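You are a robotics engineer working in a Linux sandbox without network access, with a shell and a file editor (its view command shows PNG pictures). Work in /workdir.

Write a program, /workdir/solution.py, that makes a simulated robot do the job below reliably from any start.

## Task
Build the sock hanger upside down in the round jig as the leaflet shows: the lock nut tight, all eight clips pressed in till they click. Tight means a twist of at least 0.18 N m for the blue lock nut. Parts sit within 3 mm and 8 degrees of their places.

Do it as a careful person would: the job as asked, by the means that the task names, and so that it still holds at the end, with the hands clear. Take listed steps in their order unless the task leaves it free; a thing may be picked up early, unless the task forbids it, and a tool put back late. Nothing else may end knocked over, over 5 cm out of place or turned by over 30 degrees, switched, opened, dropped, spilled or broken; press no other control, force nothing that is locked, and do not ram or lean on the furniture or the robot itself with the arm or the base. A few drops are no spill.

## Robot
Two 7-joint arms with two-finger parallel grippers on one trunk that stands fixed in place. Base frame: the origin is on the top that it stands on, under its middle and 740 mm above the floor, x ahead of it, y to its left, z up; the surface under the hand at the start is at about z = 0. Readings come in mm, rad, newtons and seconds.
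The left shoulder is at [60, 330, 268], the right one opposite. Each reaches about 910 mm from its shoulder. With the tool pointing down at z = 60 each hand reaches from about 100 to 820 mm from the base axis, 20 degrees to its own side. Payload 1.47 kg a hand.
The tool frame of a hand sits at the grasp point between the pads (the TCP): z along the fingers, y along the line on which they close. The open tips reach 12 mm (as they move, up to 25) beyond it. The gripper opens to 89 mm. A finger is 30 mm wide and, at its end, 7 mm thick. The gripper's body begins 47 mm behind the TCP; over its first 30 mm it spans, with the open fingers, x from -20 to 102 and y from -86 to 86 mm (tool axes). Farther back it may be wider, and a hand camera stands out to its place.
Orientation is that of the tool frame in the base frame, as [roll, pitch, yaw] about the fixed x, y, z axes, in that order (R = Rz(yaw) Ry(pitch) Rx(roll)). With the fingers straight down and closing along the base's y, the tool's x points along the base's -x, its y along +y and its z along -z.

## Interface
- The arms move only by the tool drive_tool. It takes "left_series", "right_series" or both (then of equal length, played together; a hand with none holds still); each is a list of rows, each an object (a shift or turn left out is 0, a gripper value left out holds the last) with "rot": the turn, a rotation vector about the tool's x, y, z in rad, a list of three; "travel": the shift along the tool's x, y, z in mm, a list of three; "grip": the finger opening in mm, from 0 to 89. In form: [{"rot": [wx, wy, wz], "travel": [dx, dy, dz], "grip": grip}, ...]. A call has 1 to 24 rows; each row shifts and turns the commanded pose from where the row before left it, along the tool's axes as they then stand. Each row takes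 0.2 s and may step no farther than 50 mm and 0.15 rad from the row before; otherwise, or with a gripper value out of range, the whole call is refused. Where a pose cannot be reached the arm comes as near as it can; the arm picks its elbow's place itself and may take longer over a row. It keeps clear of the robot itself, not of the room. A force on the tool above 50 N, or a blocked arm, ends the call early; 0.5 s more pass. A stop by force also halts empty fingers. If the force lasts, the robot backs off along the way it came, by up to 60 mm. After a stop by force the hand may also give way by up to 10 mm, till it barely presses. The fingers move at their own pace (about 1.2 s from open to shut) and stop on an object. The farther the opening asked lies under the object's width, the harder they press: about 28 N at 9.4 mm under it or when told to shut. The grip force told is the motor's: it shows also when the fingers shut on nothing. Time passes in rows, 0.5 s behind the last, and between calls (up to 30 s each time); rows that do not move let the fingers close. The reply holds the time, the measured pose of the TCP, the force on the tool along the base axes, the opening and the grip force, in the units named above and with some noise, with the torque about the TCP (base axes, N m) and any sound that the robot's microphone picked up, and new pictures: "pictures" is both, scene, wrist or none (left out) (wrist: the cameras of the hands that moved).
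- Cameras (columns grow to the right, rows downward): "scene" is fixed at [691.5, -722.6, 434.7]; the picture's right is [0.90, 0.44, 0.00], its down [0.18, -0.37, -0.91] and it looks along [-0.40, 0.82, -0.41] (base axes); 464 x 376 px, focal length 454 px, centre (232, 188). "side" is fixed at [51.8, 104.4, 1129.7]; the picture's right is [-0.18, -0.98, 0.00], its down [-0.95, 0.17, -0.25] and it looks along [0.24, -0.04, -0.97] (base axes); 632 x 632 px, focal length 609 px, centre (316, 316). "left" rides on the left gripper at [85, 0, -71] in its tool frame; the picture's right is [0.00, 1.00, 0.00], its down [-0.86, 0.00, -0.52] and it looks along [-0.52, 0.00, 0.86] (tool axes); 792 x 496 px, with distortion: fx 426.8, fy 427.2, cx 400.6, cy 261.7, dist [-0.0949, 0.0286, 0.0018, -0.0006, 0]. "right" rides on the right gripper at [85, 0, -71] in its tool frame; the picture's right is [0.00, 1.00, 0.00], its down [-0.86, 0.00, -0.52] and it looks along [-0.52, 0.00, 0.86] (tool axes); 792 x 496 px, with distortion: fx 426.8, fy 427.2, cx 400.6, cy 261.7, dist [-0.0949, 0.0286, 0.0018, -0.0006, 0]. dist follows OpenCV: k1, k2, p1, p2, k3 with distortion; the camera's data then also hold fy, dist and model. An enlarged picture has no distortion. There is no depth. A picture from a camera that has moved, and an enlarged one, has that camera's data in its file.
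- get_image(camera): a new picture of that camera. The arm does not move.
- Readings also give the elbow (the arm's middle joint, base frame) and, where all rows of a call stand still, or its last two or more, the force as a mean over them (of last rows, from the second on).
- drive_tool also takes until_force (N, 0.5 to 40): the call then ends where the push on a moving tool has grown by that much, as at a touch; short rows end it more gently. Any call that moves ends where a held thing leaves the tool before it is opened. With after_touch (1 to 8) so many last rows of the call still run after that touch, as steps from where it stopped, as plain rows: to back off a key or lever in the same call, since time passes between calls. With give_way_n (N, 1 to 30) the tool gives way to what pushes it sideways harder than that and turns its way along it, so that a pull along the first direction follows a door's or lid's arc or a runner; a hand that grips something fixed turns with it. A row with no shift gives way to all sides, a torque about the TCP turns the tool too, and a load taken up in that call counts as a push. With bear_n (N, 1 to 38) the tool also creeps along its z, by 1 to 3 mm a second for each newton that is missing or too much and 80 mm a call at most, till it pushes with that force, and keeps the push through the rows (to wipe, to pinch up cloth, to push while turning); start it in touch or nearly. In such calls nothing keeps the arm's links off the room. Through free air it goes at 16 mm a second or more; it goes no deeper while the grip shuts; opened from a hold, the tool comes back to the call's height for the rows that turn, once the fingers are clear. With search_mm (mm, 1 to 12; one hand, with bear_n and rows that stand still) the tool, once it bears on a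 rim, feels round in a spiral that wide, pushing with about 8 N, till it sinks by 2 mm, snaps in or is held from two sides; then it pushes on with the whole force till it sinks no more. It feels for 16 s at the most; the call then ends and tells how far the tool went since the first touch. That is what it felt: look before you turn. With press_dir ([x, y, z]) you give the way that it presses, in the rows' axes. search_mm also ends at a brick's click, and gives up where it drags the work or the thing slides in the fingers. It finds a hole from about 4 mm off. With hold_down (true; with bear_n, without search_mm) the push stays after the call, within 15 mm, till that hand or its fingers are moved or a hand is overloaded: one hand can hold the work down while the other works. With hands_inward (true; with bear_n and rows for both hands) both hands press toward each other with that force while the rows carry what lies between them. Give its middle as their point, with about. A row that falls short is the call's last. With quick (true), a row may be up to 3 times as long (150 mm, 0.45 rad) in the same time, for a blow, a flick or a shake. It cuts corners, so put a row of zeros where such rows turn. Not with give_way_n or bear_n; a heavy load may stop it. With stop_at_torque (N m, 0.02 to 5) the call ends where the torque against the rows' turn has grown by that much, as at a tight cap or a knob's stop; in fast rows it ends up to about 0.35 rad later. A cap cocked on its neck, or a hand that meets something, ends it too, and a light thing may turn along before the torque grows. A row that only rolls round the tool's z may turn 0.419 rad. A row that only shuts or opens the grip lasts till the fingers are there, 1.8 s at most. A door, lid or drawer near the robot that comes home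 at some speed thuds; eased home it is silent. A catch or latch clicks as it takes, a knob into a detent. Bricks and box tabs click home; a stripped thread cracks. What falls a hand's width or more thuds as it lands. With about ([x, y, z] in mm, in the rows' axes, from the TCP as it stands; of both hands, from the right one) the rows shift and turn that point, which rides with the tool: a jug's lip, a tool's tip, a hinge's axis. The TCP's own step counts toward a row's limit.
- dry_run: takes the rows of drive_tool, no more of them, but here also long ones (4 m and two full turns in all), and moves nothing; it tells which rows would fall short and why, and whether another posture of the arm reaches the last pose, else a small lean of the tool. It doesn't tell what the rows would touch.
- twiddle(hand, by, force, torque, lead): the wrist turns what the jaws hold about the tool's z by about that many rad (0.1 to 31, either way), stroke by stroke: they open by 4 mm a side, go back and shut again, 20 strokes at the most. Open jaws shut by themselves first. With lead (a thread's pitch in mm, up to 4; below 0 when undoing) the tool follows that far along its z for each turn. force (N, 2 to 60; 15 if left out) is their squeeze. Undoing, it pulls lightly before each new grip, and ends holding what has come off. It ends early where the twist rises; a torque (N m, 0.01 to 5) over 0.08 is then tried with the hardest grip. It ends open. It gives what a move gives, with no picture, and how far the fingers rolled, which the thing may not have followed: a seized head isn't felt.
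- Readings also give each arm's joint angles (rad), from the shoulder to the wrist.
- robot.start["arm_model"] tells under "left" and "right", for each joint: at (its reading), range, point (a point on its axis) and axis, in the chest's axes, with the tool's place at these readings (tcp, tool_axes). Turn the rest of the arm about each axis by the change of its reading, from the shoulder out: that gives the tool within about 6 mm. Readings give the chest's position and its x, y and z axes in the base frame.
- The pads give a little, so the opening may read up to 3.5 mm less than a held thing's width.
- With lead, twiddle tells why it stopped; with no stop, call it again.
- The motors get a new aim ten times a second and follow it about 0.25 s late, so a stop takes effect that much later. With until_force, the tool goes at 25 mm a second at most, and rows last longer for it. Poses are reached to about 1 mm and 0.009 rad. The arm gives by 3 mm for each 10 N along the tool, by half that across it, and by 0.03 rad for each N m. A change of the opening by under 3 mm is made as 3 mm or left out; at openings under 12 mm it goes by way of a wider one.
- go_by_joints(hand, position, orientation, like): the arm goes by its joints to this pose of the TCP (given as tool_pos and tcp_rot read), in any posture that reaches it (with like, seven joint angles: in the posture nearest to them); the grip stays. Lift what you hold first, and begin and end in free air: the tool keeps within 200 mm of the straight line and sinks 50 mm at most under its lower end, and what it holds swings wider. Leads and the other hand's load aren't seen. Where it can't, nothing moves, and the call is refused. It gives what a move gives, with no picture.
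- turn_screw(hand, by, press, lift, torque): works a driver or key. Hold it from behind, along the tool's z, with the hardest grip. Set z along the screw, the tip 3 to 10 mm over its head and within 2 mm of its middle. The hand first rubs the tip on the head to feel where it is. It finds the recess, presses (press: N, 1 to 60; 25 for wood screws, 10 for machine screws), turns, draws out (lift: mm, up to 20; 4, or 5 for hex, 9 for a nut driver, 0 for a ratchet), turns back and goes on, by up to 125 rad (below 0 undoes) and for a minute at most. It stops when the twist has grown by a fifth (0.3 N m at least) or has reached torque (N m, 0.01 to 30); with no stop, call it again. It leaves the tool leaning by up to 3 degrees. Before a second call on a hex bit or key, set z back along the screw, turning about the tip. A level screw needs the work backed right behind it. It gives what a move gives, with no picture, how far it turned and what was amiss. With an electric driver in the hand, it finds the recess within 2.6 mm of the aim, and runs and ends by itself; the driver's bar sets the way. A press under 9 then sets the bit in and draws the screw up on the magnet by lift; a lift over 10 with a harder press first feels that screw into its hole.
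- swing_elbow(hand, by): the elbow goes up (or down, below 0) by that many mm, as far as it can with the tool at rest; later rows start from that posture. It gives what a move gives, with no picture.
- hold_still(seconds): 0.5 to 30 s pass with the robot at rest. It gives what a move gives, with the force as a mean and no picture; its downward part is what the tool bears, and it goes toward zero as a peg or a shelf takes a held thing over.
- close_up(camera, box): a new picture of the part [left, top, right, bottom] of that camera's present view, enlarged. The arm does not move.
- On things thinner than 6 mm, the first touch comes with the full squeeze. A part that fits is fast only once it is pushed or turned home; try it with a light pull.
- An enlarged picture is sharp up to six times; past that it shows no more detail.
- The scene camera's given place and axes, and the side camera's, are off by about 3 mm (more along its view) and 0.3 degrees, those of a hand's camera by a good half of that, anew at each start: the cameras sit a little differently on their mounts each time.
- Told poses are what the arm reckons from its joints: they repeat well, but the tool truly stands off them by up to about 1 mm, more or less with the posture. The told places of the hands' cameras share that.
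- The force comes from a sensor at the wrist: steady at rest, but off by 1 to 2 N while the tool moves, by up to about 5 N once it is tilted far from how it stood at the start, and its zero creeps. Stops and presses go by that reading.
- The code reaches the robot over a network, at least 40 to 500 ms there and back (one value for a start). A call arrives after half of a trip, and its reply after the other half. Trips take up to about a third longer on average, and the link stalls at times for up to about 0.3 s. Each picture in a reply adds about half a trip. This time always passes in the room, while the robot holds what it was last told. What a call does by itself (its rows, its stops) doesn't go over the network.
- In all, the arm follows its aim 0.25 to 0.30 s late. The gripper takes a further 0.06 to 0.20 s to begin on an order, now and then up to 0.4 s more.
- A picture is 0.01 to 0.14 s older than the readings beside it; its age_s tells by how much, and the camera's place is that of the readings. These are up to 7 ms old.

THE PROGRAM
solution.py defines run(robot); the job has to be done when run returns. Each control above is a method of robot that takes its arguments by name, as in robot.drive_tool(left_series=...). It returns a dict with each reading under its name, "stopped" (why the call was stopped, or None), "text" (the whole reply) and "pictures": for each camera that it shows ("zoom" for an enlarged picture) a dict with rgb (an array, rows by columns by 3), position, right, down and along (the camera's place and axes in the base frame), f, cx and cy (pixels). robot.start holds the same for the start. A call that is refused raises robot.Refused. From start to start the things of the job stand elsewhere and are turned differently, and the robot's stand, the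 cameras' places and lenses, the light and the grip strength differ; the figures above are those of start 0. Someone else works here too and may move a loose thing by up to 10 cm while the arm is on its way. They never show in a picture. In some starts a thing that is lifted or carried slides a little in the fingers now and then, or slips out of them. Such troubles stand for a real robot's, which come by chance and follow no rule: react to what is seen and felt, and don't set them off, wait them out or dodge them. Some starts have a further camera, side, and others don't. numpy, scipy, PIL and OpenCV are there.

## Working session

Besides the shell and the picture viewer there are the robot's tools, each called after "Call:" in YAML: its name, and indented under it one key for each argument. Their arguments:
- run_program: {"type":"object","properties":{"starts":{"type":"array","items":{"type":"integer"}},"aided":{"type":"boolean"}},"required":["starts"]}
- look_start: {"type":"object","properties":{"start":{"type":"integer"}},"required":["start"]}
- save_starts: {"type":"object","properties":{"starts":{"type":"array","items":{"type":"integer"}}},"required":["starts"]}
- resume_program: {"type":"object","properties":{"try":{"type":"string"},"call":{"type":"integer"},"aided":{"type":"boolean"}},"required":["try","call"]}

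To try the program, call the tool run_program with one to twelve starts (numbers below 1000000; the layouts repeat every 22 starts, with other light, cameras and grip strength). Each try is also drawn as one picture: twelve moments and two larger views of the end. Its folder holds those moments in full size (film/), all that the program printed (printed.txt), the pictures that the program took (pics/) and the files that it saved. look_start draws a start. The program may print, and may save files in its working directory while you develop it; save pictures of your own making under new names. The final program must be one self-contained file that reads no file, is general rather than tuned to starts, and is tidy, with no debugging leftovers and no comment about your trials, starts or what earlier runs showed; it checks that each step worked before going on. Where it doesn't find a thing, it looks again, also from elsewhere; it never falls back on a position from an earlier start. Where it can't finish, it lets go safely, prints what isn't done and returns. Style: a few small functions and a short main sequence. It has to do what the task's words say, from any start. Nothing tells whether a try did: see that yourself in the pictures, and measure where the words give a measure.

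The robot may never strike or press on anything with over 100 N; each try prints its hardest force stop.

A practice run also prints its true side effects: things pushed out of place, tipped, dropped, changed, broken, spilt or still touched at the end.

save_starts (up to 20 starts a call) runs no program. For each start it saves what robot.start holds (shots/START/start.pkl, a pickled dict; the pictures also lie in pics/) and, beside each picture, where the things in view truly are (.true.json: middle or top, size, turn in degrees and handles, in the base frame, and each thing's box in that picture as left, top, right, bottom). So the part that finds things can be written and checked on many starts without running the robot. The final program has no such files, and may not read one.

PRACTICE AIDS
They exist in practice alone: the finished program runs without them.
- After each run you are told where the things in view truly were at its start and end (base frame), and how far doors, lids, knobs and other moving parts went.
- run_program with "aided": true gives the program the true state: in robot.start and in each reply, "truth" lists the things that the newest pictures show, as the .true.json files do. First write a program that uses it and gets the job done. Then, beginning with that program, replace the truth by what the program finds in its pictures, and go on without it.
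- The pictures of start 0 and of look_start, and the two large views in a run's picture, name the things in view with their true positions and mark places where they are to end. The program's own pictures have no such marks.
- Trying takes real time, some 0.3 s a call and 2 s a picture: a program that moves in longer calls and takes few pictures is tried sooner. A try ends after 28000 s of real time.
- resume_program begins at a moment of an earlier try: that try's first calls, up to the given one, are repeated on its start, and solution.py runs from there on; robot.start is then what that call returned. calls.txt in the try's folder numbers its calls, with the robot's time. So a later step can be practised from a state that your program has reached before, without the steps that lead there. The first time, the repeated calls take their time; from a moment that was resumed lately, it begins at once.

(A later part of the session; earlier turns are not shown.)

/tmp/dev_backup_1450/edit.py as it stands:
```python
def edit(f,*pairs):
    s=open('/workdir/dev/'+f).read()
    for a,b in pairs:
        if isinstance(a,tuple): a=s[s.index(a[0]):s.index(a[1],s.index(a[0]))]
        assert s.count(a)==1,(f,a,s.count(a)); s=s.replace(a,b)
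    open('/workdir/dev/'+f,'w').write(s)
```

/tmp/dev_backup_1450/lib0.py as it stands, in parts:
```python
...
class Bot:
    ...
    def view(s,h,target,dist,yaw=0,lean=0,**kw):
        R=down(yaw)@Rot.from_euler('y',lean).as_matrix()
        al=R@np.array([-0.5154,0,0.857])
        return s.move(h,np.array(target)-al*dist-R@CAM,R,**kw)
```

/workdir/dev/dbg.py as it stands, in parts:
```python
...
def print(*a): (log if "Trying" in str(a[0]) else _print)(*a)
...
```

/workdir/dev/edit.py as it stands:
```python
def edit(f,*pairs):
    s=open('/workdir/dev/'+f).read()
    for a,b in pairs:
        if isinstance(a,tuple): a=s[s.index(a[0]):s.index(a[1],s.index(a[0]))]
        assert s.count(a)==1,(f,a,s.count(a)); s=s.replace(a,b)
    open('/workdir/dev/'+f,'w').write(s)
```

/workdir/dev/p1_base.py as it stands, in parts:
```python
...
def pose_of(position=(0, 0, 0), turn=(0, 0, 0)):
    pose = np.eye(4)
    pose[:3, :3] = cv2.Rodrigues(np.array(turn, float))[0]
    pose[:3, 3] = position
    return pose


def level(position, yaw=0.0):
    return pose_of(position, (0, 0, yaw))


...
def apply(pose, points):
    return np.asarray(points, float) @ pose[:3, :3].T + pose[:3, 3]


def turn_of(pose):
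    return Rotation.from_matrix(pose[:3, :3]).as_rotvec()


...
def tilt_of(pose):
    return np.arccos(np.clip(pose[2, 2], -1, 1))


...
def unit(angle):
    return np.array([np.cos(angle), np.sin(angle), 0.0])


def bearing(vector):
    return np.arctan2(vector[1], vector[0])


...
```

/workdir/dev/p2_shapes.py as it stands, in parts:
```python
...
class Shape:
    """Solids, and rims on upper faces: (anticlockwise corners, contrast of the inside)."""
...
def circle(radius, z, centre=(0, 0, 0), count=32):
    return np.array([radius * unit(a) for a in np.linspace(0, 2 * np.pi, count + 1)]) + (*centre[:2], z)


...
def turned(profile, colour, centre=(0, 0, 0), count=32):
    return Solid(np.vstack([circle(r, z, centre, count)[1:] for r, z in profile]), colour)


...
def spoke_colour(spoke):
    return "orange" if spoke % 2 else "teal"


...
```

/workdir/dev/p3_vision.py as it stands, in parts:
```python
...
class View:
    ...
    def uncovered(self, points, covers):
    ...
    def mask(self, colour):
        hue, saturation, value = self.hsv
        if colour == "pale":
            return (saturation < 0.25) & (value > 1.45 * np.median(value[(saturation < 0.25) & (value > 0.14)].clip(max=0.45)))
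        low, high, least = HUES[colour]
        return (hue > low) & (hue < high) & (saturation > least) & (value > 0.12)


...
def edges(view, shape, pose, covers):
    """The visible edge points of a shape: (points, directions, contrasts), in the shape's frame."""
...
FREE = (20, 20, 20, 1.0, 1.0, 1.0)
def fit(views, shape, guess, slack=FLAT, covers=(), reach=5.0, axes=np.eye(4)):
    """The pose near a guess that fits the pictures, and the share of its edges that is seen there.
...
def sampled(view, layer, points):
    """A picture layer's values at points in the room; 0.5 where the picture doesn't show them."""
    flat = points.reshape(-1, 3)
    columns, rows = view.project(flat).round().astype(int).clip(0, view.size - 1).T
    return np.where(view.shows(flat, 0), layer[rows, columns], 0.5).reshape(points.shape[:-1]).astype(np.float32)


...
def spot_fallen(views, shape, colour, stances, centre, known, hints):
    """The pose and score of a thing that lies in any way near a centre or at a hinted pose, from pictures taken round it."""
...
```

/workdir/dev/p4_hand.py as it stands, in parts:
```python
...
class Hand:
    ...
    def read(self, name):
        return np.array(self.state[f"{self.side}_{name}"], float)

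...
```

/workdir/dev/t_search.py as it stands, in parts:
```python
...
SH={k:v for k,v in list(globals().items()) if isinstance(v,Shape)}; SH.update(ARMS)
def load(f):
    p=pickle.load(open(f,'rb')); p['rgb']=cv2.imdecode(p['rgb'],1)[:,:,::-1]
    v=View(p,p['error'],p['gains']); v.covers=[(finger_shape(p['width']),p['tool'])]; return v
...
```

View /tmp/a.png

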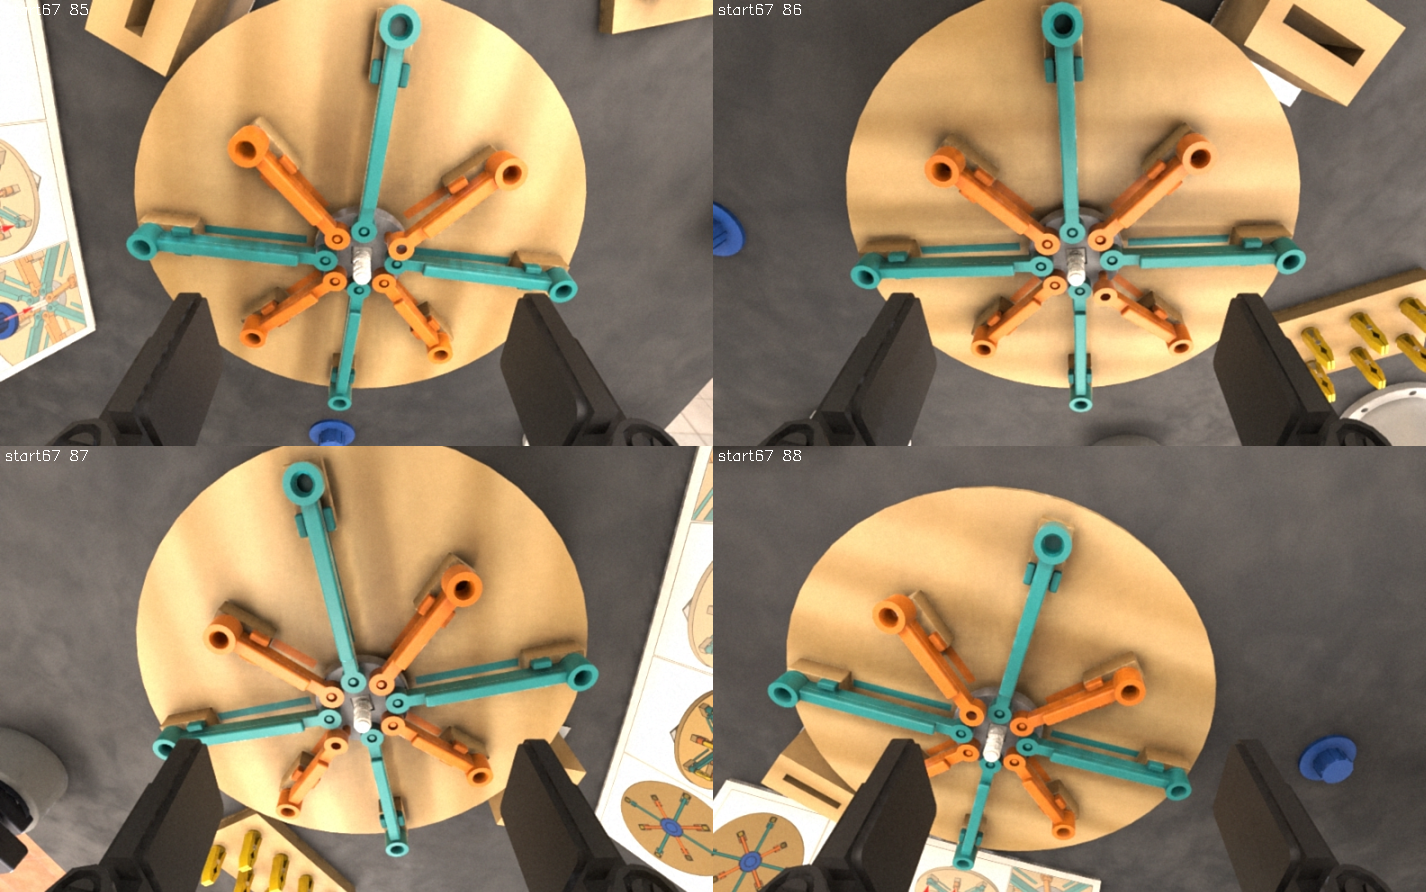

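```bash
cd /workdir; cat dev/p3_vision.py
```

```text
# ---------------------------------------------------------------- seeing

CONTRASTS = {"teal": (-1, 1, 0), "orange": (0.7, 0, -0.7), "blue": (-1, 0, 1), "yellow": (-0.3, 1, -1.1),
             "pale": (-0.3, 0, 1), "wood": (1, 0, -1), "light": (0.4, 0.4, 0.4), "dark": (-0.4, -0.4, -0.4)}
ORANGE_ON_WOOD = (1, -1.1, -0.2)
HUES = {"teal": (150, 200, 0.3), "orange": (8, 33, 0.58), "blue": (205, 245, 0.35), "yellow": (40, 66, 0.62),
        "wood": (24, 52, 0.27)}


class View:
    """A picture with its camera; covers are the (shape, pose) pairs that may hide what is sought."""

    def __init__(self, picture, error=np.zeros(6), gains=1.0, offset=(0, 0, 0)):
        self.lens, self.covers = picture, []
        self.rgb = (picture["rgb"] * gains).astype(np.float32)
        axes = Rotation.from_matrix(np.array([picture[k] for k in ("right", "down", "along")]).T)
        self.told = pose_of(picture["position"] + np.array(offset), axes.as_rotvec())
        self.pose = self.told @ pose_of(error[:3], error[3:])
        self.size = np.array(self.rgb.shape[1::-1])
        self.focal = np.array([picture["f"], picture.get("fy", picture["f"])])
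        self.centre = np.array([picture["cx"], picture["cy"]]) - 0.5
        self.dist = np.array(picture.get("dist", np.zeros(5)), float)

    def project(self, points, camera=None):
        x, y, z = apply(inv(self.pose if camera is None else camera), points).T
        x, y = (x / z.clip(1)).clip(-1.6, 1.6), (y / z.clip(1)).clip(-1.6, 1.6)
        k1, k2, p1, p2, k3 = self.dist
        r = x * x + y * y
        gain = 1 + r * (k1 + r * (k2 + r * k3))
        bent = (x * gain + 2 * p1 * x * y + p2 * (r + 2 * x * x), y * gain + p1 * (r + 2 * y * y) + 2 * p2 * x * y)
        return np.stack(bent, -1) * self.focal + self.centre

    def on_level(self, pixels, z):
        flat = (np.reshape(pixels, (-1, 1, 2)) - self.centre) / self.focal
        flat = cv2.undistortPoints(flat, np.eye(3), self.dist)[:, 0]
        rays = np.c_[flat, np.ones(len(flat))] @ self.pose[:3, :3].T
        return (self.pose[:3, 3] + rays * (z - self.pose[2, 3]) / rays[:, 2:].clip(max=-0.02)).squeeze()

    def scale(self, point):
        """Pixels per mm at a point."""
        return self.focal[0] / max(apply(inv(self.pose), point)[2], 1)

    def shows(self, points, margin=4):
        pixels = self.project(points)
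        return ((pixels > margin) & (pixels < self.size - margin)).all(-1)

    def uncovered(self, points, covers):
        free = self.shows(points)
        for shape, pose in covers:
            back = inv(pose)
            eye, local = apply(back, self.pose[:3, 3]), apply(back, points)
            for number in shape.in_line(eye, local):
                free &= ~shape.solids[number].hides(eye, local, grow=0.8, reach=0.985)
        return free

    @cached_property
    def hsv(self):
        return cv2.split(cv2.cvtColor(cv2.GaussianBlur(self.rgb, (0, 0), 0.8) / 255, cv2.COLOR_RGB2HSV))

    def mask(self, colour):
        hue, saturation, value = self.hsv
        if colour == "pale":
            return (saturation < 0.25) & (value > 1.45 * np.median(value[(saturation < 0.25) & (value > 0.14)].clip(max=0.45)))
        low, high, least = HUES[colour]
        return (hue > low) & (hue < high) & (saturation > least) & (value > 0.12)


def strung(corners, pixels, spacing):
    """Points and directions along a polyline, evenly spaced in the picture."""
    way = np.r_[0, np.cumsum(norm(np.diff(pixels, axis=0), axis=1))]
    count = int(np.clip(way[-1] / spacing, 8, 90))
    at = (np.arange(count) + 0.5) / count * way[-1]
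    leg = np.clip(np.searchsorted(way, at) - 1, 0, len(corners) - 2)
    along = corners[leg + 1] - corners[leg]
    share = (at - way[leg]) / np.maximum(way[leg + 1] - way[leg], 1e-9)
    return corners[leg] + along * share[:, None], along / (norm(along, axis=1, keepdims=True) + 1e-9)


def edges(view, shape, pose, covers):
    """The visible edge points of a shape: (points, directions, contrasts), in the shape's frame."""
    eye, spacing = apply(inv(pose), view.pose[:3, 3]), max(2.5, 1.6 * view.scale(apply(pose, shape.middle)))
    lines = [(corners, colour, -1) for corners, colour in shape.rims if corners[0, 2] < eye[2]]
    for number, solid in enumerate(shape.solids):
        if solid.colour:
            pixels = view.project(apply(pose, solid.vertices)).astype(np.float32)
            hull = cv2.convexHull(pixels, clockwise=True, returnPoints=False).ravel()
            lines.append((solid.vertices[np.r_[hull, hull[0]]], solid.colour, number))
    columns = []
    for corners, colour, owner in lines:
        points, along = strung(corners, view.project(apply(pose, corners)), spacing)
        columns.append((points, along, [colour] * len(points), [owner] * len(points)))
    points, along, colours, owners = (np.concatenate(column) for column in zip(*columns))
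    free = view.uncovered(apply(pose, points), view.covers + list(covers))
    outward = np.cross(points - eye, along)
    probes = points + 0.6 * (owners >= 0)[:, None] * outward / (norm(outward, axis=1, keepdims=True) + 1e-9)
    for number in shape.in_line(eye, points):
        solid = shape.solids[number]
        alike = (owners >= 0) & (colours == solid.colour)
        free &= (owners == number) | ~solid.hides(eye, probes, -0.25, np.where(alike, 9, 1))
    return points[free], along[free], colours[free]


def match(view, shape, pose, covers, reach):
    """Seeks each edge point across its edge, within reach mm: (points, pixels, normals, found)."""
    points, along, colours = edges(view, shape, pose, covers)
    if len(points) == 0:
        return points, points[:, :2], points[:, :2], np.zeros(0, bool)
    pixels = view.project(apply(pose, points))
    tangents = view.project(apply(pose, points + 0.1 * along)) - pixels
    tangents /= norm(tangents, axis=1, keepdims=True) + 1e-9
    normals = tangents[:, ::-1] * (-1, 1)
    span = np.ceil(max(2.0, reach * view.scale(apply(pose, shape.middle))))
    steps = np.arange(-span - 3, span + 3.1, 0.5)
    grid = (pixels[:, None] + normals[:, None] * steps[:, None]).astype(np.float32)
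    profile = sum(cv2.remap(view.rgb, grid + np.float32(k * tangents[:, None]), None, cv2.INTER_LINEAR,
                            borderMode=cv2.BORDER_REPLICATE) for k in (-1, 0, 1)) / 3
    slopes = ndimage.gaussian_filter1d(profile, 1.8, axis=1, order=1) * 2
    weights = np.array([CONTRASTS.get(colour, (0, 0, 0)) for colour in colours], float)
    weights[(colours == "orange") & (profile[:, -1, 2] < 0.75 * profile[:, -1, 0])] = ORANGE_ON_WOOD
    fall = np.where((colours == "any")[:, None], norm(slopes, axis=2) / 2, -np.einsum("nsc,nc->ns", slopes, weights))
    best = np.argmax((fall * np.exp(-0.7 * (steps / span) ** 2))[:, 6:-6], axis=1) + 6
    rows = np.arange(len(points))
    for _ in range(2):
        best += np.argmax([fall[rows, best + k] for k in (-1, 0, 1)], axis=0) - 1
    before, peak, after = (fall[rows, best + k] for k in (-1, 0, 1))
    found = (peak > 2.0) & (peak >= before) & (peak >= after)
    offsets = steps[best] + 0.25 * ((before - after) / np.minimum(before - 2 * peak + after, -1e-6)).clip(-2, 2)
    return points, pixels + normals * offsets[:, None], normals, found


def misfit(view, pose, matched, camera=None):
    """Distances in mm between edge points and the edges found for them."""
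    points, pixels, normals, found = matched
    world = apply(pose, points[found])
    gaps = ((view.project(world, camera) - pixels[found]) * normals[found]).sum(1)
    return gaps / view.scale(world.mean(0)) if found.any() else gaps


def softened(gaps, limit):
    return np.sign(gaps) * limit * np.sqrt(np.log1p((gaps / limit) ** 2))


FLAT = (20, 20, 0.3, 0.002, 0.002, 1.0)
SEATED = (3, 3, 0.02, 0.001, 0.001, 0.1)
FREE = (20, 20, 20, 1.0, 1.0, 1.0)


def fit(views, shape, guess, slack=FLAT, covers=(), reach=5.0, axes=np.eye(4)):
    """The pose near a guess that fits the pictures, and the share of its edges that is seen there.

    slack tells how far it may shift along and turn about the given axes, at the shape's middle.
    """
    pivot, slack = axes.copy(), np.array(slack)
    pivot[:3, 3] = apply(guess, shape.middle)
    held = inv(pivot) @ guess

    def pose_at(change):
        return pivot @ pose_of(change[:3] * slack[:3], change[3:] * slack[3:]) @ held

    def gaps_at(change):
        return np.concatenate([misfit(view, pose_at(change), m) for view, m in zip(views, matches)])

    change = np.zeros(6)
    for span in np.r_[reach, np.geomspace(reach, 0.8, 4)]:
        matches = [match(view, shape, pose_at(change), covers, span) for view in views]
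        gaps, step = gaps_at(change), np.zeros(6)
        if len(gaps) < 8:
            return guess, 0.0
        rates = np.array([gaps_at(change + nudge) - gaps for nudge in np.eye(6) * 1e-3]) * 1e3
        for _ in range(8):
            weighted = rates / (1 + ((gaps + step @ rates) * 3 / span) ** 2)
            step = -np.linalg.solve(weighted @ rates.T + np.eye(6) / 2, weighted @ gaps + change / 2)
        change = change + step
    good = abs(gaps_at(change)) < max(0.35, 0.7 / views[0].scale(pivot[:3, 3]))
    return pose_at(change), float(good.sum() / max(sum(len(m[0]) for m in matches), 20 * len(views)))


def silhouette(view, shape, pose, corner, size):
    canvas = np.zeros(size[::-1], np.uint8)
    for solid in shape.solids[:-1] if shape is STAND else shape.solids:
        pixels = (view.project(apply(pose, solid.vertices)) - corner) * 8
        cv2.fillConvexPoly(canvas, cv2.convexHull(pixels.astype(np.int32)), 1, shift=3)
    return canvas.astype(np.float32)


def likeliest(view, shape, height, mask, pixel, wander):
    """The upright poses at a height, near a pixel, whose silhouettes are most like the mask."""
    middle, trials = shape.middle[2] + height, []
    centre, pixel = view.on_level(pixel, middle), np.round(pixel).astype(int)
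    half = int(shape.radius * view.scale(centre) * 1.35) + 5
    patch = cv2.getRectSubPix(mask, (2 * (half + wander) + 1,) * 2, tuple(map(float, pixel)))
    border = np.ones((2 * int(1.5 * view.scale(centre)) + 3,) * 2)
    spacing = min(7 / norm((shape.vertices - shape.middle)[:, :2], axis=1).max(), 0.4)
    for yaw in np.arange(0, 2 * np.pi / shape.folds - 0.01, spacing):
        pose = level(centre, yaw) @ pose_of(-shape.middle)
        stencil = silhouette(view, shape, pose, pixel - half, (2 * half + 1,) * 2)
        overlap = cv2.matchTemplate(patch, 1.6 * stencil - 0.6 * cv2.dilate(stencil, border), cv2.TM_CCORR)
        _, most, _, at = cv2.minMaxLoc(overlap)
        trials.append((most / max(stencil.sum(), 1), shifted(pose, view.on_level(pixel + at - wander, middle) - centre)))
    least = max(0.3, 0.75 * max(share for share, _ in trials))
    return [pose for share, pose in trials if share > least]


def spot(view, shape, colour, height, where):
    """All things of one shape that stand upright at a height, among the places that pass where: [(pose, score)]."""
    mask, things = view.mask(colour).astype(np.float32), []
    count, labels, stats, centres = cv2.connectedComponentsWithStats(mask.astype(np.uint8))
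    for label in range(1, count):
        centre = view.on_level(centres[label], shape.middle[2] + height)
        if stats[label, 4] <= 40 or not where(centre):
            continue
        blob, area = labels == label, silhouette(view, shape, pose_of(centre - shape.middle), 0, tuple(view.size)).sum()
        while 0.35 * area < blob.sum() < 6 * area:
            pixels = np.argwhere(blob)[:, ::-1]
            wander = int(np.ptp(pixels, axis=0).max() * (0.5 if len(pixels) > 1.3 * area else 0.35)) + 2
            fits = [fit([view], shape, guess, reach=4) for guess in likeliest(view, shape, height, mask, pixels.mean(0), wander)]
            pose, score = max(fits, key=lambda f: f[1], default=(None, 0))
            if score < 0.55:
                break
            things.append((pose, score))
            taken = cv2.dilate(silhouette(view, shape, pose, 0, tuple(view.size)), np.ones((5, 5))) > 0
            if not (blob & taken).any():
                break
            blob &= ~taken
    return things


def white_balance(picture):
    """Gains that make the grey of the table, the darker part of a picture, neutral."""
    rgb = cv2.blur(picture["rgb"].astype(np.float32), (5, 5)).reshape(-1, 3)
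    darker = rgb[np.argsort(rgb.max(1))[len(rgb) // 8:len(rgb) * 4 // 9]]
    return np.median(darker[:, 1:2] / darker.clip(1), axis=0) * (1.04, 1, 0.96)


def sampled(view, layer, points):
    """A picture layer's values at points in the room; 0.5 where the picture doesn't show them."""
    flat = points.reshape(-1, 3)
    columns, rows = view.project(flat).round().astype(int).clip(0, view.size - 1).T
    return np.where(view.shows(flat, 0), layer[rows, columns], 0.5).reshape(points.shape[:-1]).astype(np.float32)


def spot_jig(view):
    """The jig's pose and its score, from its round wooden top, its stripes and its slot."""
    grid = lattice(range(0, 760, 4), range(-460, 540, 4), [JIG_TOP])[:, :, 0]
    radii = 4 * np.hypot(*np.mgrid[-42:43, -42:43])
    disc = np.select([radii < JIG_RADIUS, radii < JIG_RADIUS + 22], [1.0, -1.5])
    wood = cv2.filter2D(sampled(view, view.mask("wood"), grid) - 0.5, -1, disc, borderType=cv2.BORDER_CONSTANT)
    centre = grid.reshape(-1, 3)[wood.argmax()] * (1, 1, 0)
    stripes = np.array([r * unit(k * np.pi / 2) + (0, 0, JIG_TOP) for k in range(4) for r in range(36, 100, 2)])
    guesses = [level(centre + (x, y, 0), yaw) for x in range(-12, 13, 3) for y in range(-12, 13, 3)
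               for yaw in np.radians(np.arange(0, 90, 2))]
    teal = sampled(view, view.mask("teal"), np.array([apply(guess, stripes) for guess in guesses]))
    best = guesses[teal.sum(1).argmax()]
    fits = [fit([view], JIG, best @ level((0, 0, 0), yaw), reach=4) for yaw in (0, np.pi / 2)]
    return max(fits, key=lambda f: f[1])


def spot_leaflet(view, jig):
    """The pose of the bright card that leans behind the jig, or None."""
    value = view.hsv[2]
    bright = value > cv2.threshold((value * 255).clip(0, 255).astype(np.uint8), 0, 1, cv2.THRESH_OTSU)[0] / 255
    face = lattice((6, 14, 40, 90), range(-204, 205, 34), [0]).reshape(-1, 3) @ [[0.64, 0, 0.77], [0, 1, 0], [0, 0, 0]]
    beside = lattice((6, 14, 40, 90), (-232, -220, 220, 232), [0]).reshape(-1, 3) @ [[0.64, 0, 0.77], [0, 1, 0], [0, 0, 0]]
    table = np.vstack([beside, lattice((-16, -6), range(-204, 205, 34), [0]).reshape(-1, 3)])
    guesses = [level(jig[:3, 3] + (x, y, 0), yaw) for x in range(150, 400, 7) for y in range(-200, 201, 14)
               for yaw in np.radians(range(-21, 22, 3))]
    inside, outside = (sampled(view, bright, np.array([apply(guess, points) for guess in guesses])).mean(1)
                       for points in (face, table))
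    return guesses[np.argmax(inside - outside)] if max(inside - outside) > 0.45 else None


def colour_votes(view, colour, known, points):
    """1 for the points that show a colour, -1 for those that don't, and 0 where glare or the backdrop may deceive."""
    def before(*shapes):
        return sum(silhouette(view, shape, pose, 0, tuple(view.size)) for shape, pose in known if shape in shapes) > 0
    mask = cv2.morphologyEx(view.mask(colour).astype(np.uint8), cv2.MORPH_CLOSE, np.ones((9, 9)))
    plain = (view.hsv[1] < 0.18) | before(JIG)
    return sampled(view, np.where(cv2.dilate(mask, np.ones((3, 3))), 1.0 * ~before(LEAFLET, COLUMN), -1.0 * plain), points)


def stray_colour(views, colour, grid, known, others):
    """Which points of a grid show a colour in the pictures that can see them, and belong to nothing known."""
    points = grid.reshape(-1, 3)
    votes = np.array([colour_votes(view, colour, known, points) for view in views])
    likely = np.flatnonzero((votes == 1).sum(0) >= 2)
    likely, stray = likely[others.query(points[likely], distance_upper_bound=5)[0] > 5], np.zeros(len(points), bool)
    if len(likely):
        votes = votes[:, likely] * np.array([view.uncovered(points[likely], view.covers + known) for view in views])
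        stray[likely] = ((votes == 1).sum(0) >= 2) & (votes >= 0).all(0)
    return stray.reshape(grid.shape[:-1])


def poses_in(points, shape, stances):
    """The poses, a few for each stance, in which a shape best fills a cluster of points."""
    tree, sample = KDTree(points), shape.cloud[np.linspace(0, len(shape.cloud) - 1, 120).astype(int)]
    centred, poses = pose_of(-shape.cloud.mean(0)), []

    def misfit_of(pose):
        return tree.query(apply(pose, sample))[0].clip(2).mean()
    for stance in stances:
        guesses = [level(points.mean(0) - (0, 0, 3), yaw) @ pose_of(turn=(0, pitch, 0)) @ pose_of(turn=turn_of(stance)) @ centred
                   for yaw in np.radians(range(0, 360, 8)) for pitch in np.radians((0, 14, -14, 32, -32))]
        guesses.sort(key=misfit_of)
        others = [guess for guess in guesses if norm(turn_of(inv(guesses[0]) @ guess)) > 1.2]
        for pose in guesses[:1] + others[:1]:
            for step in (6, 6, 3, 3):
                pose = min((shifted(pose, step * np.array(way)) for way in product((0, -1, 1), repeat=3)), key=misfit_of)
            poses.append(pose)
    least = min(map(misfit_of, poses))
    return [pose for pose in poses if misfit_of(pose) < least + 2]


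def spot_fallen(views, shape, colour, stances, centre, known, hints):
    """The pose and score of a thing that lies in any way near a centre or at a hinted pose, from pictures taken round it."""
    grid = lattice(range(-150, 151, 4), range(-150, 151, 4), range(2, 140, 4)) + (*centre[:2], 0)
    others = KDTree(np.vstack([apply(pose, other.cloud) for other, pose in known]))
    labels, count = ndimage.label(stray_colour(views, colour, grid, known, others), np.ones((3, 3, 3)))
    sizes, fits = np.bincount(labels.ravel(), minlength=count + 1)[1:], [(None, 0.0)]

    def best_with(guesses):
        for guess in guesses:
            pose, _ = fit(views, shape, guess, FREE, known, reach=6)
            pose, score = fit(views, shape, pose, FREE, known, reach=3)
            points = apply(pose, shape.cloud)
            if points[:, 2].min() > -2 and np.mean(others.query(points)[0] < 2) < 0.5:
                fits.append((pose, score + 0.05 * (tilt_of(pose) < 0.1)))
        return max(fits, key=lambda f: f[1])
    best_with(hints)
    for label in np.argsort(-sizes)[:5]:
        if sizes[label] > 20 and best_with([])[1] < 0.7:
            best_with(poses_in(grid[labels == label + 1], shape, stances))
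    pose, score = best_with([])
    return best_with([pose @ level((0, 0, 0), spin) for spin in TWELFTHS[1:12 // shape.folds]] if 0.2 < score < 0.7 else [])
```

```bash
cd /workdir; cat dev/t_search.py; ls runs/*/*.search | wc -l; nproc; ls runs/*/*.search | cut -d/ -f2 | sort | uniq -c | awk '{printf "%s:%s ", $2, $1}'
```

```text
# t_search.py run:view ...   repeats logged searches offline
import sys,pickle,time,glob,os
for f in ('p1_base','p2_shapes','p3_vision','p4_hand','p5_kinds'): exec(open('/workdir/dev/%s.py'%f).read())
np.set_printoptions(precision=2,suppress=True,linewidth=150)
SH={k:v for k,v in list(globals().items()) if isinstance(v,Shape)}; SH.update(ARMS)
def load(f):
    p=pickle.load(open(f,'rb')); p['rgb']=cv2.imdecode(p['rgb'],1)[:,:,::-1]
    v=View(p,p['error'],p['gains']); v.covers=[(finger_shape(p['width']),p['tool'])]; return v
_fit=fit
def fit(views,shape,g,*a,**k):
    p,s=_fit(views,shape,g,*a,**k)
    if os.environ.get('V'): print('   ',k,apply(g,shape.middle),'x',g[:3,0],'z',g[:3,2],'->',round(s,2),apply(p,shape.middle),'x',p[:3,0],'z',p[:3,2])
    return p,s
for a in sys.argv[1:]:
  run,_,n=a.partition(':')
  for f in sorted(glob.glob('/workdir/runs/%s/v%s.search'%(run,'%03d'%int(n) if n else '*'))):
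    names,shape,centre,known,r=pickle.load(open(f,'rb')); views=[load(os.path.dirname(f)+'/%s.pkl'%v) for v in names]
    kind=next(k for k in KINDS if k.shape is SH[shape]); t=time.process_time()
    p,s=spot_fallen(views,kind.shape,kind.colour,kind.stances,centre,[(SH[n],p) for n,p in known],[s@pose_of((x,0,0)) for s in [raised(known[0][1],58)]+[p for n,p in known if n=='STAND_BLOCK'] for x in range(-16,17,8) if kind is HOOKS])
    print(f[14:-7],shape,'was %.2f now %.2f'%(r[1],s),'' if p is None else '%s tilt %.0f'%(apply(p,kind.shape.middle),np.degrees(tilt_of(p))),'cpu %.1f'%(time.process_time()-t),flush=True)
977
2
016_start0:3 020_start14:24 020_start19:1 020_start4:8 026_start31:3 026_start38:1 026_start4:8 041_start4:25 045_start4:5 046_start4:4 047_start10:343 047_start12:33 047_start13:30 047_start15:6 047_start17:172 048_start29:30 048_start32:85 048_start35:55 048_start37:6 048_start39:19 048_start53:59 049_start73:4 049_start78:1 049_start81:2 049_start83:1 051_start73:2 054_start67:22 054_start68:9 054_start69:1 054_start71:2 054_start72:5 054_start74:1 054_start77:5 055_start73:2 
```

```bash
cd /workdir; cat > dev/t_ghost.py <<'E'
import sys; sys.argv=sys.argv[:1]; exec(open('/workdir/dev/t_search.py').read())
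rows=[]
for f in sorted(glob.glob('/workdir/runs/*/v*.search')):
    d=pickle.load(open(f,'rb'))
    if len(d)!=5: continue
    names,shape,centre,known,(p,s)=d
    if s<0.45 or shape not in SH: continue
    try: known=[(SH[n],q) for n,q in known]
    except KeyError: continue
    views=[load(os.path.dirname(f)+'/%s.pkl'%v) for v in names]; kind=next(k for k in KINDS if k.shape is SH[shape])
    pts=apply(p,kind.shape.cloud); vis=[];col=[]
    for v in views:
        u=v.uncovered(pts,v.covers+known); vis.append(u.mean()); m=cv2.dilate(v.mask(kind.colour).astype(np.uint8),np.ones((3,3)))
        col+=list(sampled(v,m,pts[u]))
    others=KDTree(np.vstack([apply(q,o.cloud) for o,q in known]))
    n=[len(edges(v,kind.shape,p,known)[0]) for v in views]; n0=[len(edges(v,kind.shape,p,[])[0]) for v in views]
    rows.append((f[14:-7],shape,s,apply(p,kind.shape.middle).round(),np.degrees(tilt_of(p)),np.mean(vis),np.mean(col),sum(n)/max(sum(n0),1),np.mean(others.query(pts)[0]<2),sum(n)))
pickle.dump(rows,open('/tmp/ghost.pkl','wb')); print(len(rows))
for r in sorted(rows,key=lambda r:r[7])[:45]: print('%s %s s%.2f %s t%.0f vis %.2f col %.2f edges %.2f inside %.2f n%d'%r)
E
time python3 dev/t_ghost.py
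```

```text
308
048_start32/v019 HOOK s0.80 [343. 132.  42.] t103 vis 0.03 col 0.61 edges 0.07 inside 0.12 n16
047_start10/v761 HOOK s0.49 [428.  39.  45.] t84 vis 0.03 col 0.51 edges 0.07 inside 0.11 n26
047_start10/v1140 HOOK s0.60 [431.  38.  46.] t88 vis 0.05 col 0.53 edges 0.11 inside 0.15 n39
047_start10/v1120 HOOK s0.67 [425.  39.  48.] t89 vis 0.08 col 0.45 edges 0.12 inside 0.18 n47
048_start32/v352 HOOK s0.59 [ 466. -168.   44.] t35 vis 0.05 col 0.00 edges 0.13 inside 0.11 n22
047_start10/v571 HOOK s0.50 [427.  40.  49.] t85 vis 0.08 col 0.39 edges 0.15 inside 0.12 n59
054_start67/v116 orange s0.73 [328.  87.  64.] t163 vis 0.11 col 0.69 edges 0.17 inside 0.33 n87
054_start67/v088 orange s0.76 [329.  86.  64.] t163 vis 0.11 col 0.69 edges 0.17 inside 0.34 n87
048_start32/v380 HOOK s0.51 [374.  48.  59.] t39 vis 0.06 col 0.00 edges 0.17 inside 0.07 n48
054_start67/v140 orange s0.75 [327.  88.  64.] t176 vis 0.12 col 0.71 edges 0.17 inside 0.44 n88
054_start67/v148 orange s0.55 [325.  88.  66.] t20 vis 0.12 col 0.73 edges 0.19 inside 0.33 n140
054_start67/v124 orange s0.77 [332.  82.  64.] t161 vis 0.11 col 0.71 edges 0.20 inside 0.38 n102
047_start10/v405 HOOK s0.46 [-18.  32.  37.] t50 vis 0.17 col 0.55 edges 0.20 inside 0.14 n38
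054_start67/v144 orange s0.72 [396.  19.  64.] t161 vis 0.12 col 0.69 edges 0.21 inside 0.36 n93
047_start10/v1418 HOOK s0.53 [-4. 36. 46.] t41 vis 0.14 col 0.77 edges 0.21 inside 0.12 n40
054_start67/v096 orange s0.77 [326.  91.  63.] t158 vis 0.14 col 0.78 edges 0.21 inside 0.38 n107
054_start67/v128 orange s0.68 [337.  81.  63.] t154 vis 0.13 col 0.67 edges 0.21 inside 0.34 n110
054_start67/v120 orange s0.64 [326.  88.  63.] t160 vis 0.13 col 0.66 edges 0.22 inside 0.37 n110
054_start67/v112 orange s0.73 [325.  89.  63.] t159 vis 0.13 col 0.76 edges 0.22 inside 0.39 n109
047_start10/v330 HOOK s0.57 [-4. 35. 46.] t37 vis 0.14 col 0.84 edges 0.23 inside 0.14 n43
054_start67/v136 orange s0.70 [325.  90.  64.] t159 vis 0.13 col 0.78 edges 0.23 inside 0.36 n114
054_start67/v104 orange s0.61 [326.  91.  63.] t156 vis 0.14 col 0.74 edges 0.23 inside 0.35 n115
054_start67/v084 orange s0.71 [325.  90.  63.] t159 vis 0.13 col 0.81 edges 0.23 inside 0.38 n117
047_start10/v1244 HOOK s0.70 [-4. 35. 46.] t36 vis 0.15 col 0.84 edges 0.25 inside 0.12 n48
047_start10/v1053 HOOK s0.50 [-12.  34.  40.] t50 vis 0.15 col 0.61 edges 0.26 inside 0.14 n51
047_start10/v1249 HOOK s0.45 [-7. 34. 40.] t100 vis 0.21 col 0.65 edges 0.31 inside 0.05 n73
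047_start10/v410 HOOK s0.53 [-11.  32.  39.] t41 vis 0.15 col 0.79 edges 0.32 inside 0.15 n58
026_start4/v077 CLIP s0.69 [ 255. -144.    6.] t95 vis 0.40 col 0.98 edges 0.32 inside 0.00 n95
048_start32/v332 HOOK s0.57 [460. -74.  20.] t108 vis 0.13 col 0.21 edges 0.39 inside 0.07 n46
026_start4/v081 CLIP s0.75 [ 255. -145.    7.] t95 vis 0.50 col 0.98 edges 0.41 inside 0.00 n120
026_start4/v085 CLIP s0.69 [ 255. -145.    7.] t95 vis 0.50 col 0.96 edges 0.41 inside 0.00 n121
048_start32/v117 HOOK s0.80 [453. -66.  12.] t81 vis 0.47 col 0.56 edges 0.46 inside 0.00 n345
048_start32/v157 HOOK s0.83 [452. -66.  12.] t81 vis 0.47 col 0.56 edges 0.46 inside 0.00 n346
048_start32/v125 HOOK s0.80 [452. -66.  12.] t81 vis 0.47 col 0.57 edges 0.46 inside 0.00 n348
048_start32/v149 HOOK s0.81 [452. -66.  11.] t81 vis 0.47 col 0.54 edges 0.46 inside 0.00 n345
048_start32/v173 HOOK s0.78 [452. -66.  12.] t81 vis 0.47 col 0.57 edges 0.46 inside 0.00 n346
048_start32/v283 HOOK s0.79 [453. -66.  12.] t81 vis 0.47 col 0.52 edges 0.46 inside 0.00 n348
048_start32/v053 HOOK s0.83 [452. -66.  12.] t81 vis 0.47 col 0.54 edges 0.46 inside 0.00 n347
048_start32/v165 HOOK s0.82 [452. -66.  11.] t81 vis 0.47 col 0.55 edges 0.46 inside 0.00 n347
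048_start32/v101 HOOK s0.80 [453. -66.  12.] t81 vis 0.47 col 0.56 edges 0.46 inside 0.00 n348
048_start32/v267 HOOK s0.79 [453. -66.  12.] t80 vis 0.47 col 0.53 edges 0.46 inside 0.00 n350
048_start32/v077 HOOK s0.85 [452. -66.  12.] t81 vis 0.47 col 0.58 edges 0.46 inside 0.00 n346
048_start32/v061 HOOK s0.80 [452. -66.  12.] t81 vis 0.47 col 0.55 edges 0.46 inside 0.00 n347
048_start32/v085 HOOK s0.80 [453. -66.  12.] t81 vis 0.47 col 0.54 edges 0.46 inside 0.00 n347
048_start32/v093 HOOK s0.80 [452. -66.  12.] t81 vis 0.47 col 0.58 edges 0.46 inside 0.00 n348
real	1m4.869s
user	1m1.411s
sys	0m1.700s
```

```bash
cd /workdir; cp -r dev /tmp/dev_backup_0830; python3 - <<'E'
exec(open('/workdir/dev/edit.py').read())
edit('p3_vision.py',
("""            if points[:, 2].min() > -2 and np.mean(others.query(points)[0] < 2) < 0.5:
""","""            seen = np.mean([view.uncovered(points, view.covers + known) for view in views])
            if points[:, 2].min() > -2 and np.mean(others.query(points)[0] < 2) < 0.5 and seen > 0.27:
"""))
E
cat > /tmp/t1.py <<'E'
import sys; A=sys.argv[1:]; sys.argv=sys.argv[:1]; exec(open('/workdir/dev/t_search.py').read())
for a in A:
    run,n=a.split(':'); f='/workdir/runs/%s/v%03d.search'%(run,int(n))
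    names,shape,centre,known,r=pickle.load(open(f,'rb')); views=[load(os.path.dirname(f)+'/%s.pkl'%v) for v in names]
    kind=next(k for k in KINDS if k.shape is SH[shape]); known=[(SH[n],p) for n,p in known]; jig=known[0][1]
    taken={round(bearing((inv(jig)@p)[:3,3])/(np.pi/4))%8 for s,p in known if s is kind.shape and p[2,3]>70}
    free=[k for k in range(8) if spoke_colour(k)==kind.colour and k not in taken]
    print(a,shape,free,'was %.2f'%r[1],None if r[0] is None else apply(r[0],kind.shape.middle))
    for k in free:
        seat=jig@level(PIN_CIRCLE*unit(k*np.pi/4)+(0,0,72),k*np.pi/4)
        for name,h in (('seat',seat),('up',seat@pose_of((0,0,6),(0,0.08,0))),('out',seat@pose_of((9,0,2))),('in',seat@pose_of((-5,0,7),(0,0.08,0))),('l',seat@pose_of((0,6,6),(0,0.08,-0.1))),('r',seat@pose_of((0,-6,6),(0,0.08,0.1)))):
            p,_=fit(views,kind.shape,h,FREE,known,reach=6); p,s=fit(views,kind.shape,p,FREE,known,reach=3)
            d=inv(seat)@p; print('    ',name,'%.2f'%s,d[:3,3],np.degrees(turn_of(d)))
    t=time.process_time(); p,s=spot_fallen(views,kind.shape,kind.colour,kind.stances,centre,known,[])
    print('   plain %.2f'%s,'' if p is None else '%s tilt %.0f'%(apply(p,kind.shape.middle),np.degrees(tilt_of(p))),'cpu %.1f'%(time.process_time()-t))
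E
python3 /tmp/t1.py 054_start67:76 054_start67:84 054_start67:88 054_start67:60; grep -h SEARCH runs/054_start7[27]/log.txt runs/049_start73/log.txt runs/05[15]_start73/log.txt| cut -c1-150
```

```text
054_start67:76 orange [3] was 0.22 [336.13  26.05  78.17]
     seat 0.65 [ 5.73 -1.66  7.73] [-0.73  6.    2.1 ]
     up 0.65 [ 5.73 -1.66  7.73] [-0.73  6.    2.1 ]
     out 0.65 [ 5.73 -1.66  7.73] [-0.73  6.    2.1 ]
     in 0.16 [-7.19  0.38  7.24] [-6.8   4.17 -2.65]
     l 0.65 [ 5.73 -1.66  7.73] [-0.73  6.    2.1 ]
     r 0.65 [ 5.73 -1.66  7.73] [-0.73  6.    2.1 ]
   plain 0.22 [336.13  26.05  78.17] tilt 163 cpu 12.0
054_start67:84 orange [3] was 0.71 [325.01  89.77  63.46]
     seat 0.58 [ 5.65 -1.89  7.35] [0.02 5.83 2.21]
     up 0.58 [ 5.65 -1.89  7.35] [0.02 5.83 2.21]
     out 0.59 [ 5.65 -1.89  7.35] [0.03 5.83 2.21]
     in 0.13 [-4.91 -3.42 -2.65] [-28.62  -2.33  -1.81]
     l 0.29 [ 7.98  3.83 -5.03] [ 1.2  -3.99 -2.26]
     r 0.58 [ 5.65 -1.89  7.35] [0.02 5.83 2.21]
   plain 0.35 [341.32  75.65  66.81] tilt 165 cpu 14.5
054_start67:88 orange [3] was 0.76 [328.64  86.34  63.97]
     seat 0.56 [ 5.7  -1.76  7.39] [0.75 5.84 2.26]
     up 0.56 [ 5.7  -1.76  7.39] [0.75 5.84 2.26]
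     out 0.56 [ 5.7  -1.76  7.39] [0.75 5.84 2.26]
     in 0.23 [-5.09  0.81  2.92] [ 4.85 -2.48 -1.45]
     l 0.56 [ 5.7  -1.76  7.39] [0.75 5.84 2.26]
     r 0.56 [ 5.7  -1.76  7.39] [0.75 5.84 2.26]
   plain 0.32 [329.62  89.97  64.61] tilt 96 cpu 18.8
054_start67:60 teal [0] was 0.69 [365.31 128.18  82.99]
     seat 0.64 [ 2.21 -0.41  6.65] [1.45 3.51 0.78]
     up 0.64 [ 2.21 -0.41  6.65] [1.45 3.51 0.78]
     out 0.64 [ 2.21 -0.41  6.64] [1.45 3.51 0.78]
     in 0.64 [ 2.21 -0.41  6.64] [1.45 3.51 0.78]
     l 0.64 [ 2.21 -0.41  6.65] [1.45 3.51 0.78]
     r 0.64 [ 2.21 -0.41  6.65] [1.45 3.51 0.78]
   plain 0.69 [365.31 128.18  82.99] tilt 4 cpu 15.1
SEARCH v053 4 NUT [360.  360.   10.5] score 0.82 at [359.56 360.26  10.99] tilt 1 cpu 1.28
SEARCH v057 4 orange [324.84   9.67  79.68] score 0.72 at [309.99 101.98  79.71] tilt 48 cpu 3.1
SEARCH v061 4 orange [324.88  90.16  79.68] score 0.79 at [316.45   2.72  79.44] tilt 1 cpu 2.98
SEARCH v065 4 orange [480.   280.    11.33] score 0.94 at [485.05 283.91   7.85] tilt 0 cpu 2.02
SEARCH v082 4 CLIP [430.5  115.71  87.18] score 0.75 at [429.17 113.48 103.06] tilt 0 cpu 2.25
SEARCH v043 4 teal [320.   360.     7.52] score 0.85 at [320.14 359.12   8.27] tilt 1 cpu 2.38
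SEARCH v056 4 NUT [360.  360.   10.5] score 0.79 at [359.51 359.44  11.33] tilt 0 cpu 1.52
SEARCH v060 4 teal [440.94  48.58  79.61] score 0.68 at [449.77  47.71  79.48] tilt 0 cpu 9.54
SEARCH v064 4 orange [406.39   7.6   79.61] score 0.72 at [411.61   1.9   83.12] tilt 6 cpu 3.27
SEARCH v068 4 orange [480.  280.    7.5] score 0.92 at [480.01 278.77   8.31] tilt 1 cpu 2.02
SEARCH v056 4 NUT [360.  240.   10.5] score 0.87 at [359.87 238.98  10.78] tilt 0 cpu 1.36
SEARCH v060 4 teal [ 365.28 -126.91   79.65] score 0.59 at [ 348.83 -124.5    73.53] tilt 8 cpu 7.7
SEARCH v072 4 NUT [360.  240.   10.5] score 0.81 at [359.22 237.99  10.69] tilt 0 cpu 1.87
SEARCH v076 4 teal [289.55 -50.45  79.65] score 0.66 at [282.38 -48.87  79.01] tilt 1 cpu 7.38
SEARCH v011 4 NUT [360.  240.   10.5] score 0.82 at [359.48 237.67  10.82] tilt 0 cpu 1.75
SEARCH v015 4 orange [324.21 -91.82  79.65] score 0.69 at [317.15 -97.28  83.07] tilt 6 cpu 15.44
SEARCH v020 4 NUT [360.  240.   10.5] score 0.82 at [359.48 237.88  10.93] tilt 0 cpu 1.3
SEARCH v024 4 orange [404.81 -11.21  79.65] score 0.77 at [410.64  -5.25  79.38] tilt 0 cpu 3.32
```

```bash
cd /workdir; cat > /tmp/t2.py <<'E'
import sys; A=sys.argv[1:]; sys.argv=sys.argv[:1]; exec(open('/workdir/dev/t_search.py').read())
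POST=Shape([turned([(5.1, 14), (5.1, 36), (4.2, 38)], "pale", count=16)],[(circle(4.2,38),"any")])
for a in A:
    run,n=a.split(':'); f='/workdir/runs/%s/v%03d.search'%(run,int(n))
    names,shape,centre,known,r=pickle.load(open(f,'rb')); views=[load(os.path.dirname(f)+'/%s.pkl'%v) for v in names]
    known=[(SH[n],p) for n,p in known]; jig=known[0][1]; out=a
    for sh,use in ((HUB,HUB),(HOOK,HOOK_HEAD),(HOOK,POST)):
        g=[p for s,p in known if s is sh][0]; cov=[t for t in known[1:] if t[0] is not sh]
        p,s=fit(views,use,g,SEATED,cov,reach=3); out+='  | %.2f %s'%(s,(inv(jig)@p)[:2,3])
    eyes=[]
    for s,g in known:
        if s in ARMS.values() and g[2,3]>70:
            p,sc=fit(views,s,g,SEATED,[t for t in known[1:] if t[1] is not g],reach=3); q=inv(jig)@p; k=round(bearing(q[:3,3])/(np.pi/4))
            eyes.append(q[:2,3]-PIN_CIRCLE*unit(k*np.pi/4)[:2])
    print(out,' eyes',np.median(eyes,0))
E
python3 /tmp/t2.py 054_start67:76 054_start67:84 054_start67:88 054_start67:60 054_start72:57 054_start77:60 054_start77:64 049_start73:60 049_start73:76 054_start68:61
```

```text
054_start67:76  | 0.61 [-1.3   0.11]  | 0.79 [-1.29  0.42]  | 0.69 [-1.26  0.41]  eyes [-1.35  0.31]
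054_start67:84  | 0.57 [-1.31  0.25]  | 0.72 [-1.11  0.42]  | 0.63 [-1.05  0.45]  eyes [-1.06  0.34]
054_start67:88  | 0.62 [-1.39  0.11]  | 0.73 [-0.97  0.44]  | 0.67 [-0.97  0.41]  eyes [-1.29  0.36]
054_start67:60  | 0.46 [-2.39 -0.28]  | 0.68 [-1.98  0.46]  | 0.56 [-1.94  0.43]  eyes [-2.56 -0.45]
054_start72:57  | 0.67 [ 0.06 -0.33]  | 0.71 [-0.44  0.04]  | 0.63 [-0.41  0.02]  eyes [ 0.05 -0.25]
054_start77:60  | 0.50 [-0.94  0.22]  | 0.47 [-0.62  0.55]  | 0.40 [-0.59  0.45]  eyes [-0.63  0.4 ]
054_start77:64  | 0.54 [-0.96  0.05]  | 0.58 [-0.85  0.35]  | 0.43 [-0.87  0.35]  eyes [-1.01 -0.01]
049_start73:60  | 0.48 [-0.91 -0.03]  | 0.80 [-0.48  0.13]  | 0.65 [-0.47  0.15]  eyes [-1.    0.22]
049_start73:76  | 0.53 [-1.86  0.21]  | 0.69 [-1.58  0.34]  | 0.54 [-1.59  0.38]  eyes [-1.66  0.19]
054_start68:61  | 0.67 [-0.92 -0.47]  | 0.61 [-0.96 -0.14]  | 0.49 [-0.94 -0.16]  eyes [-1.07 -0.54]
```

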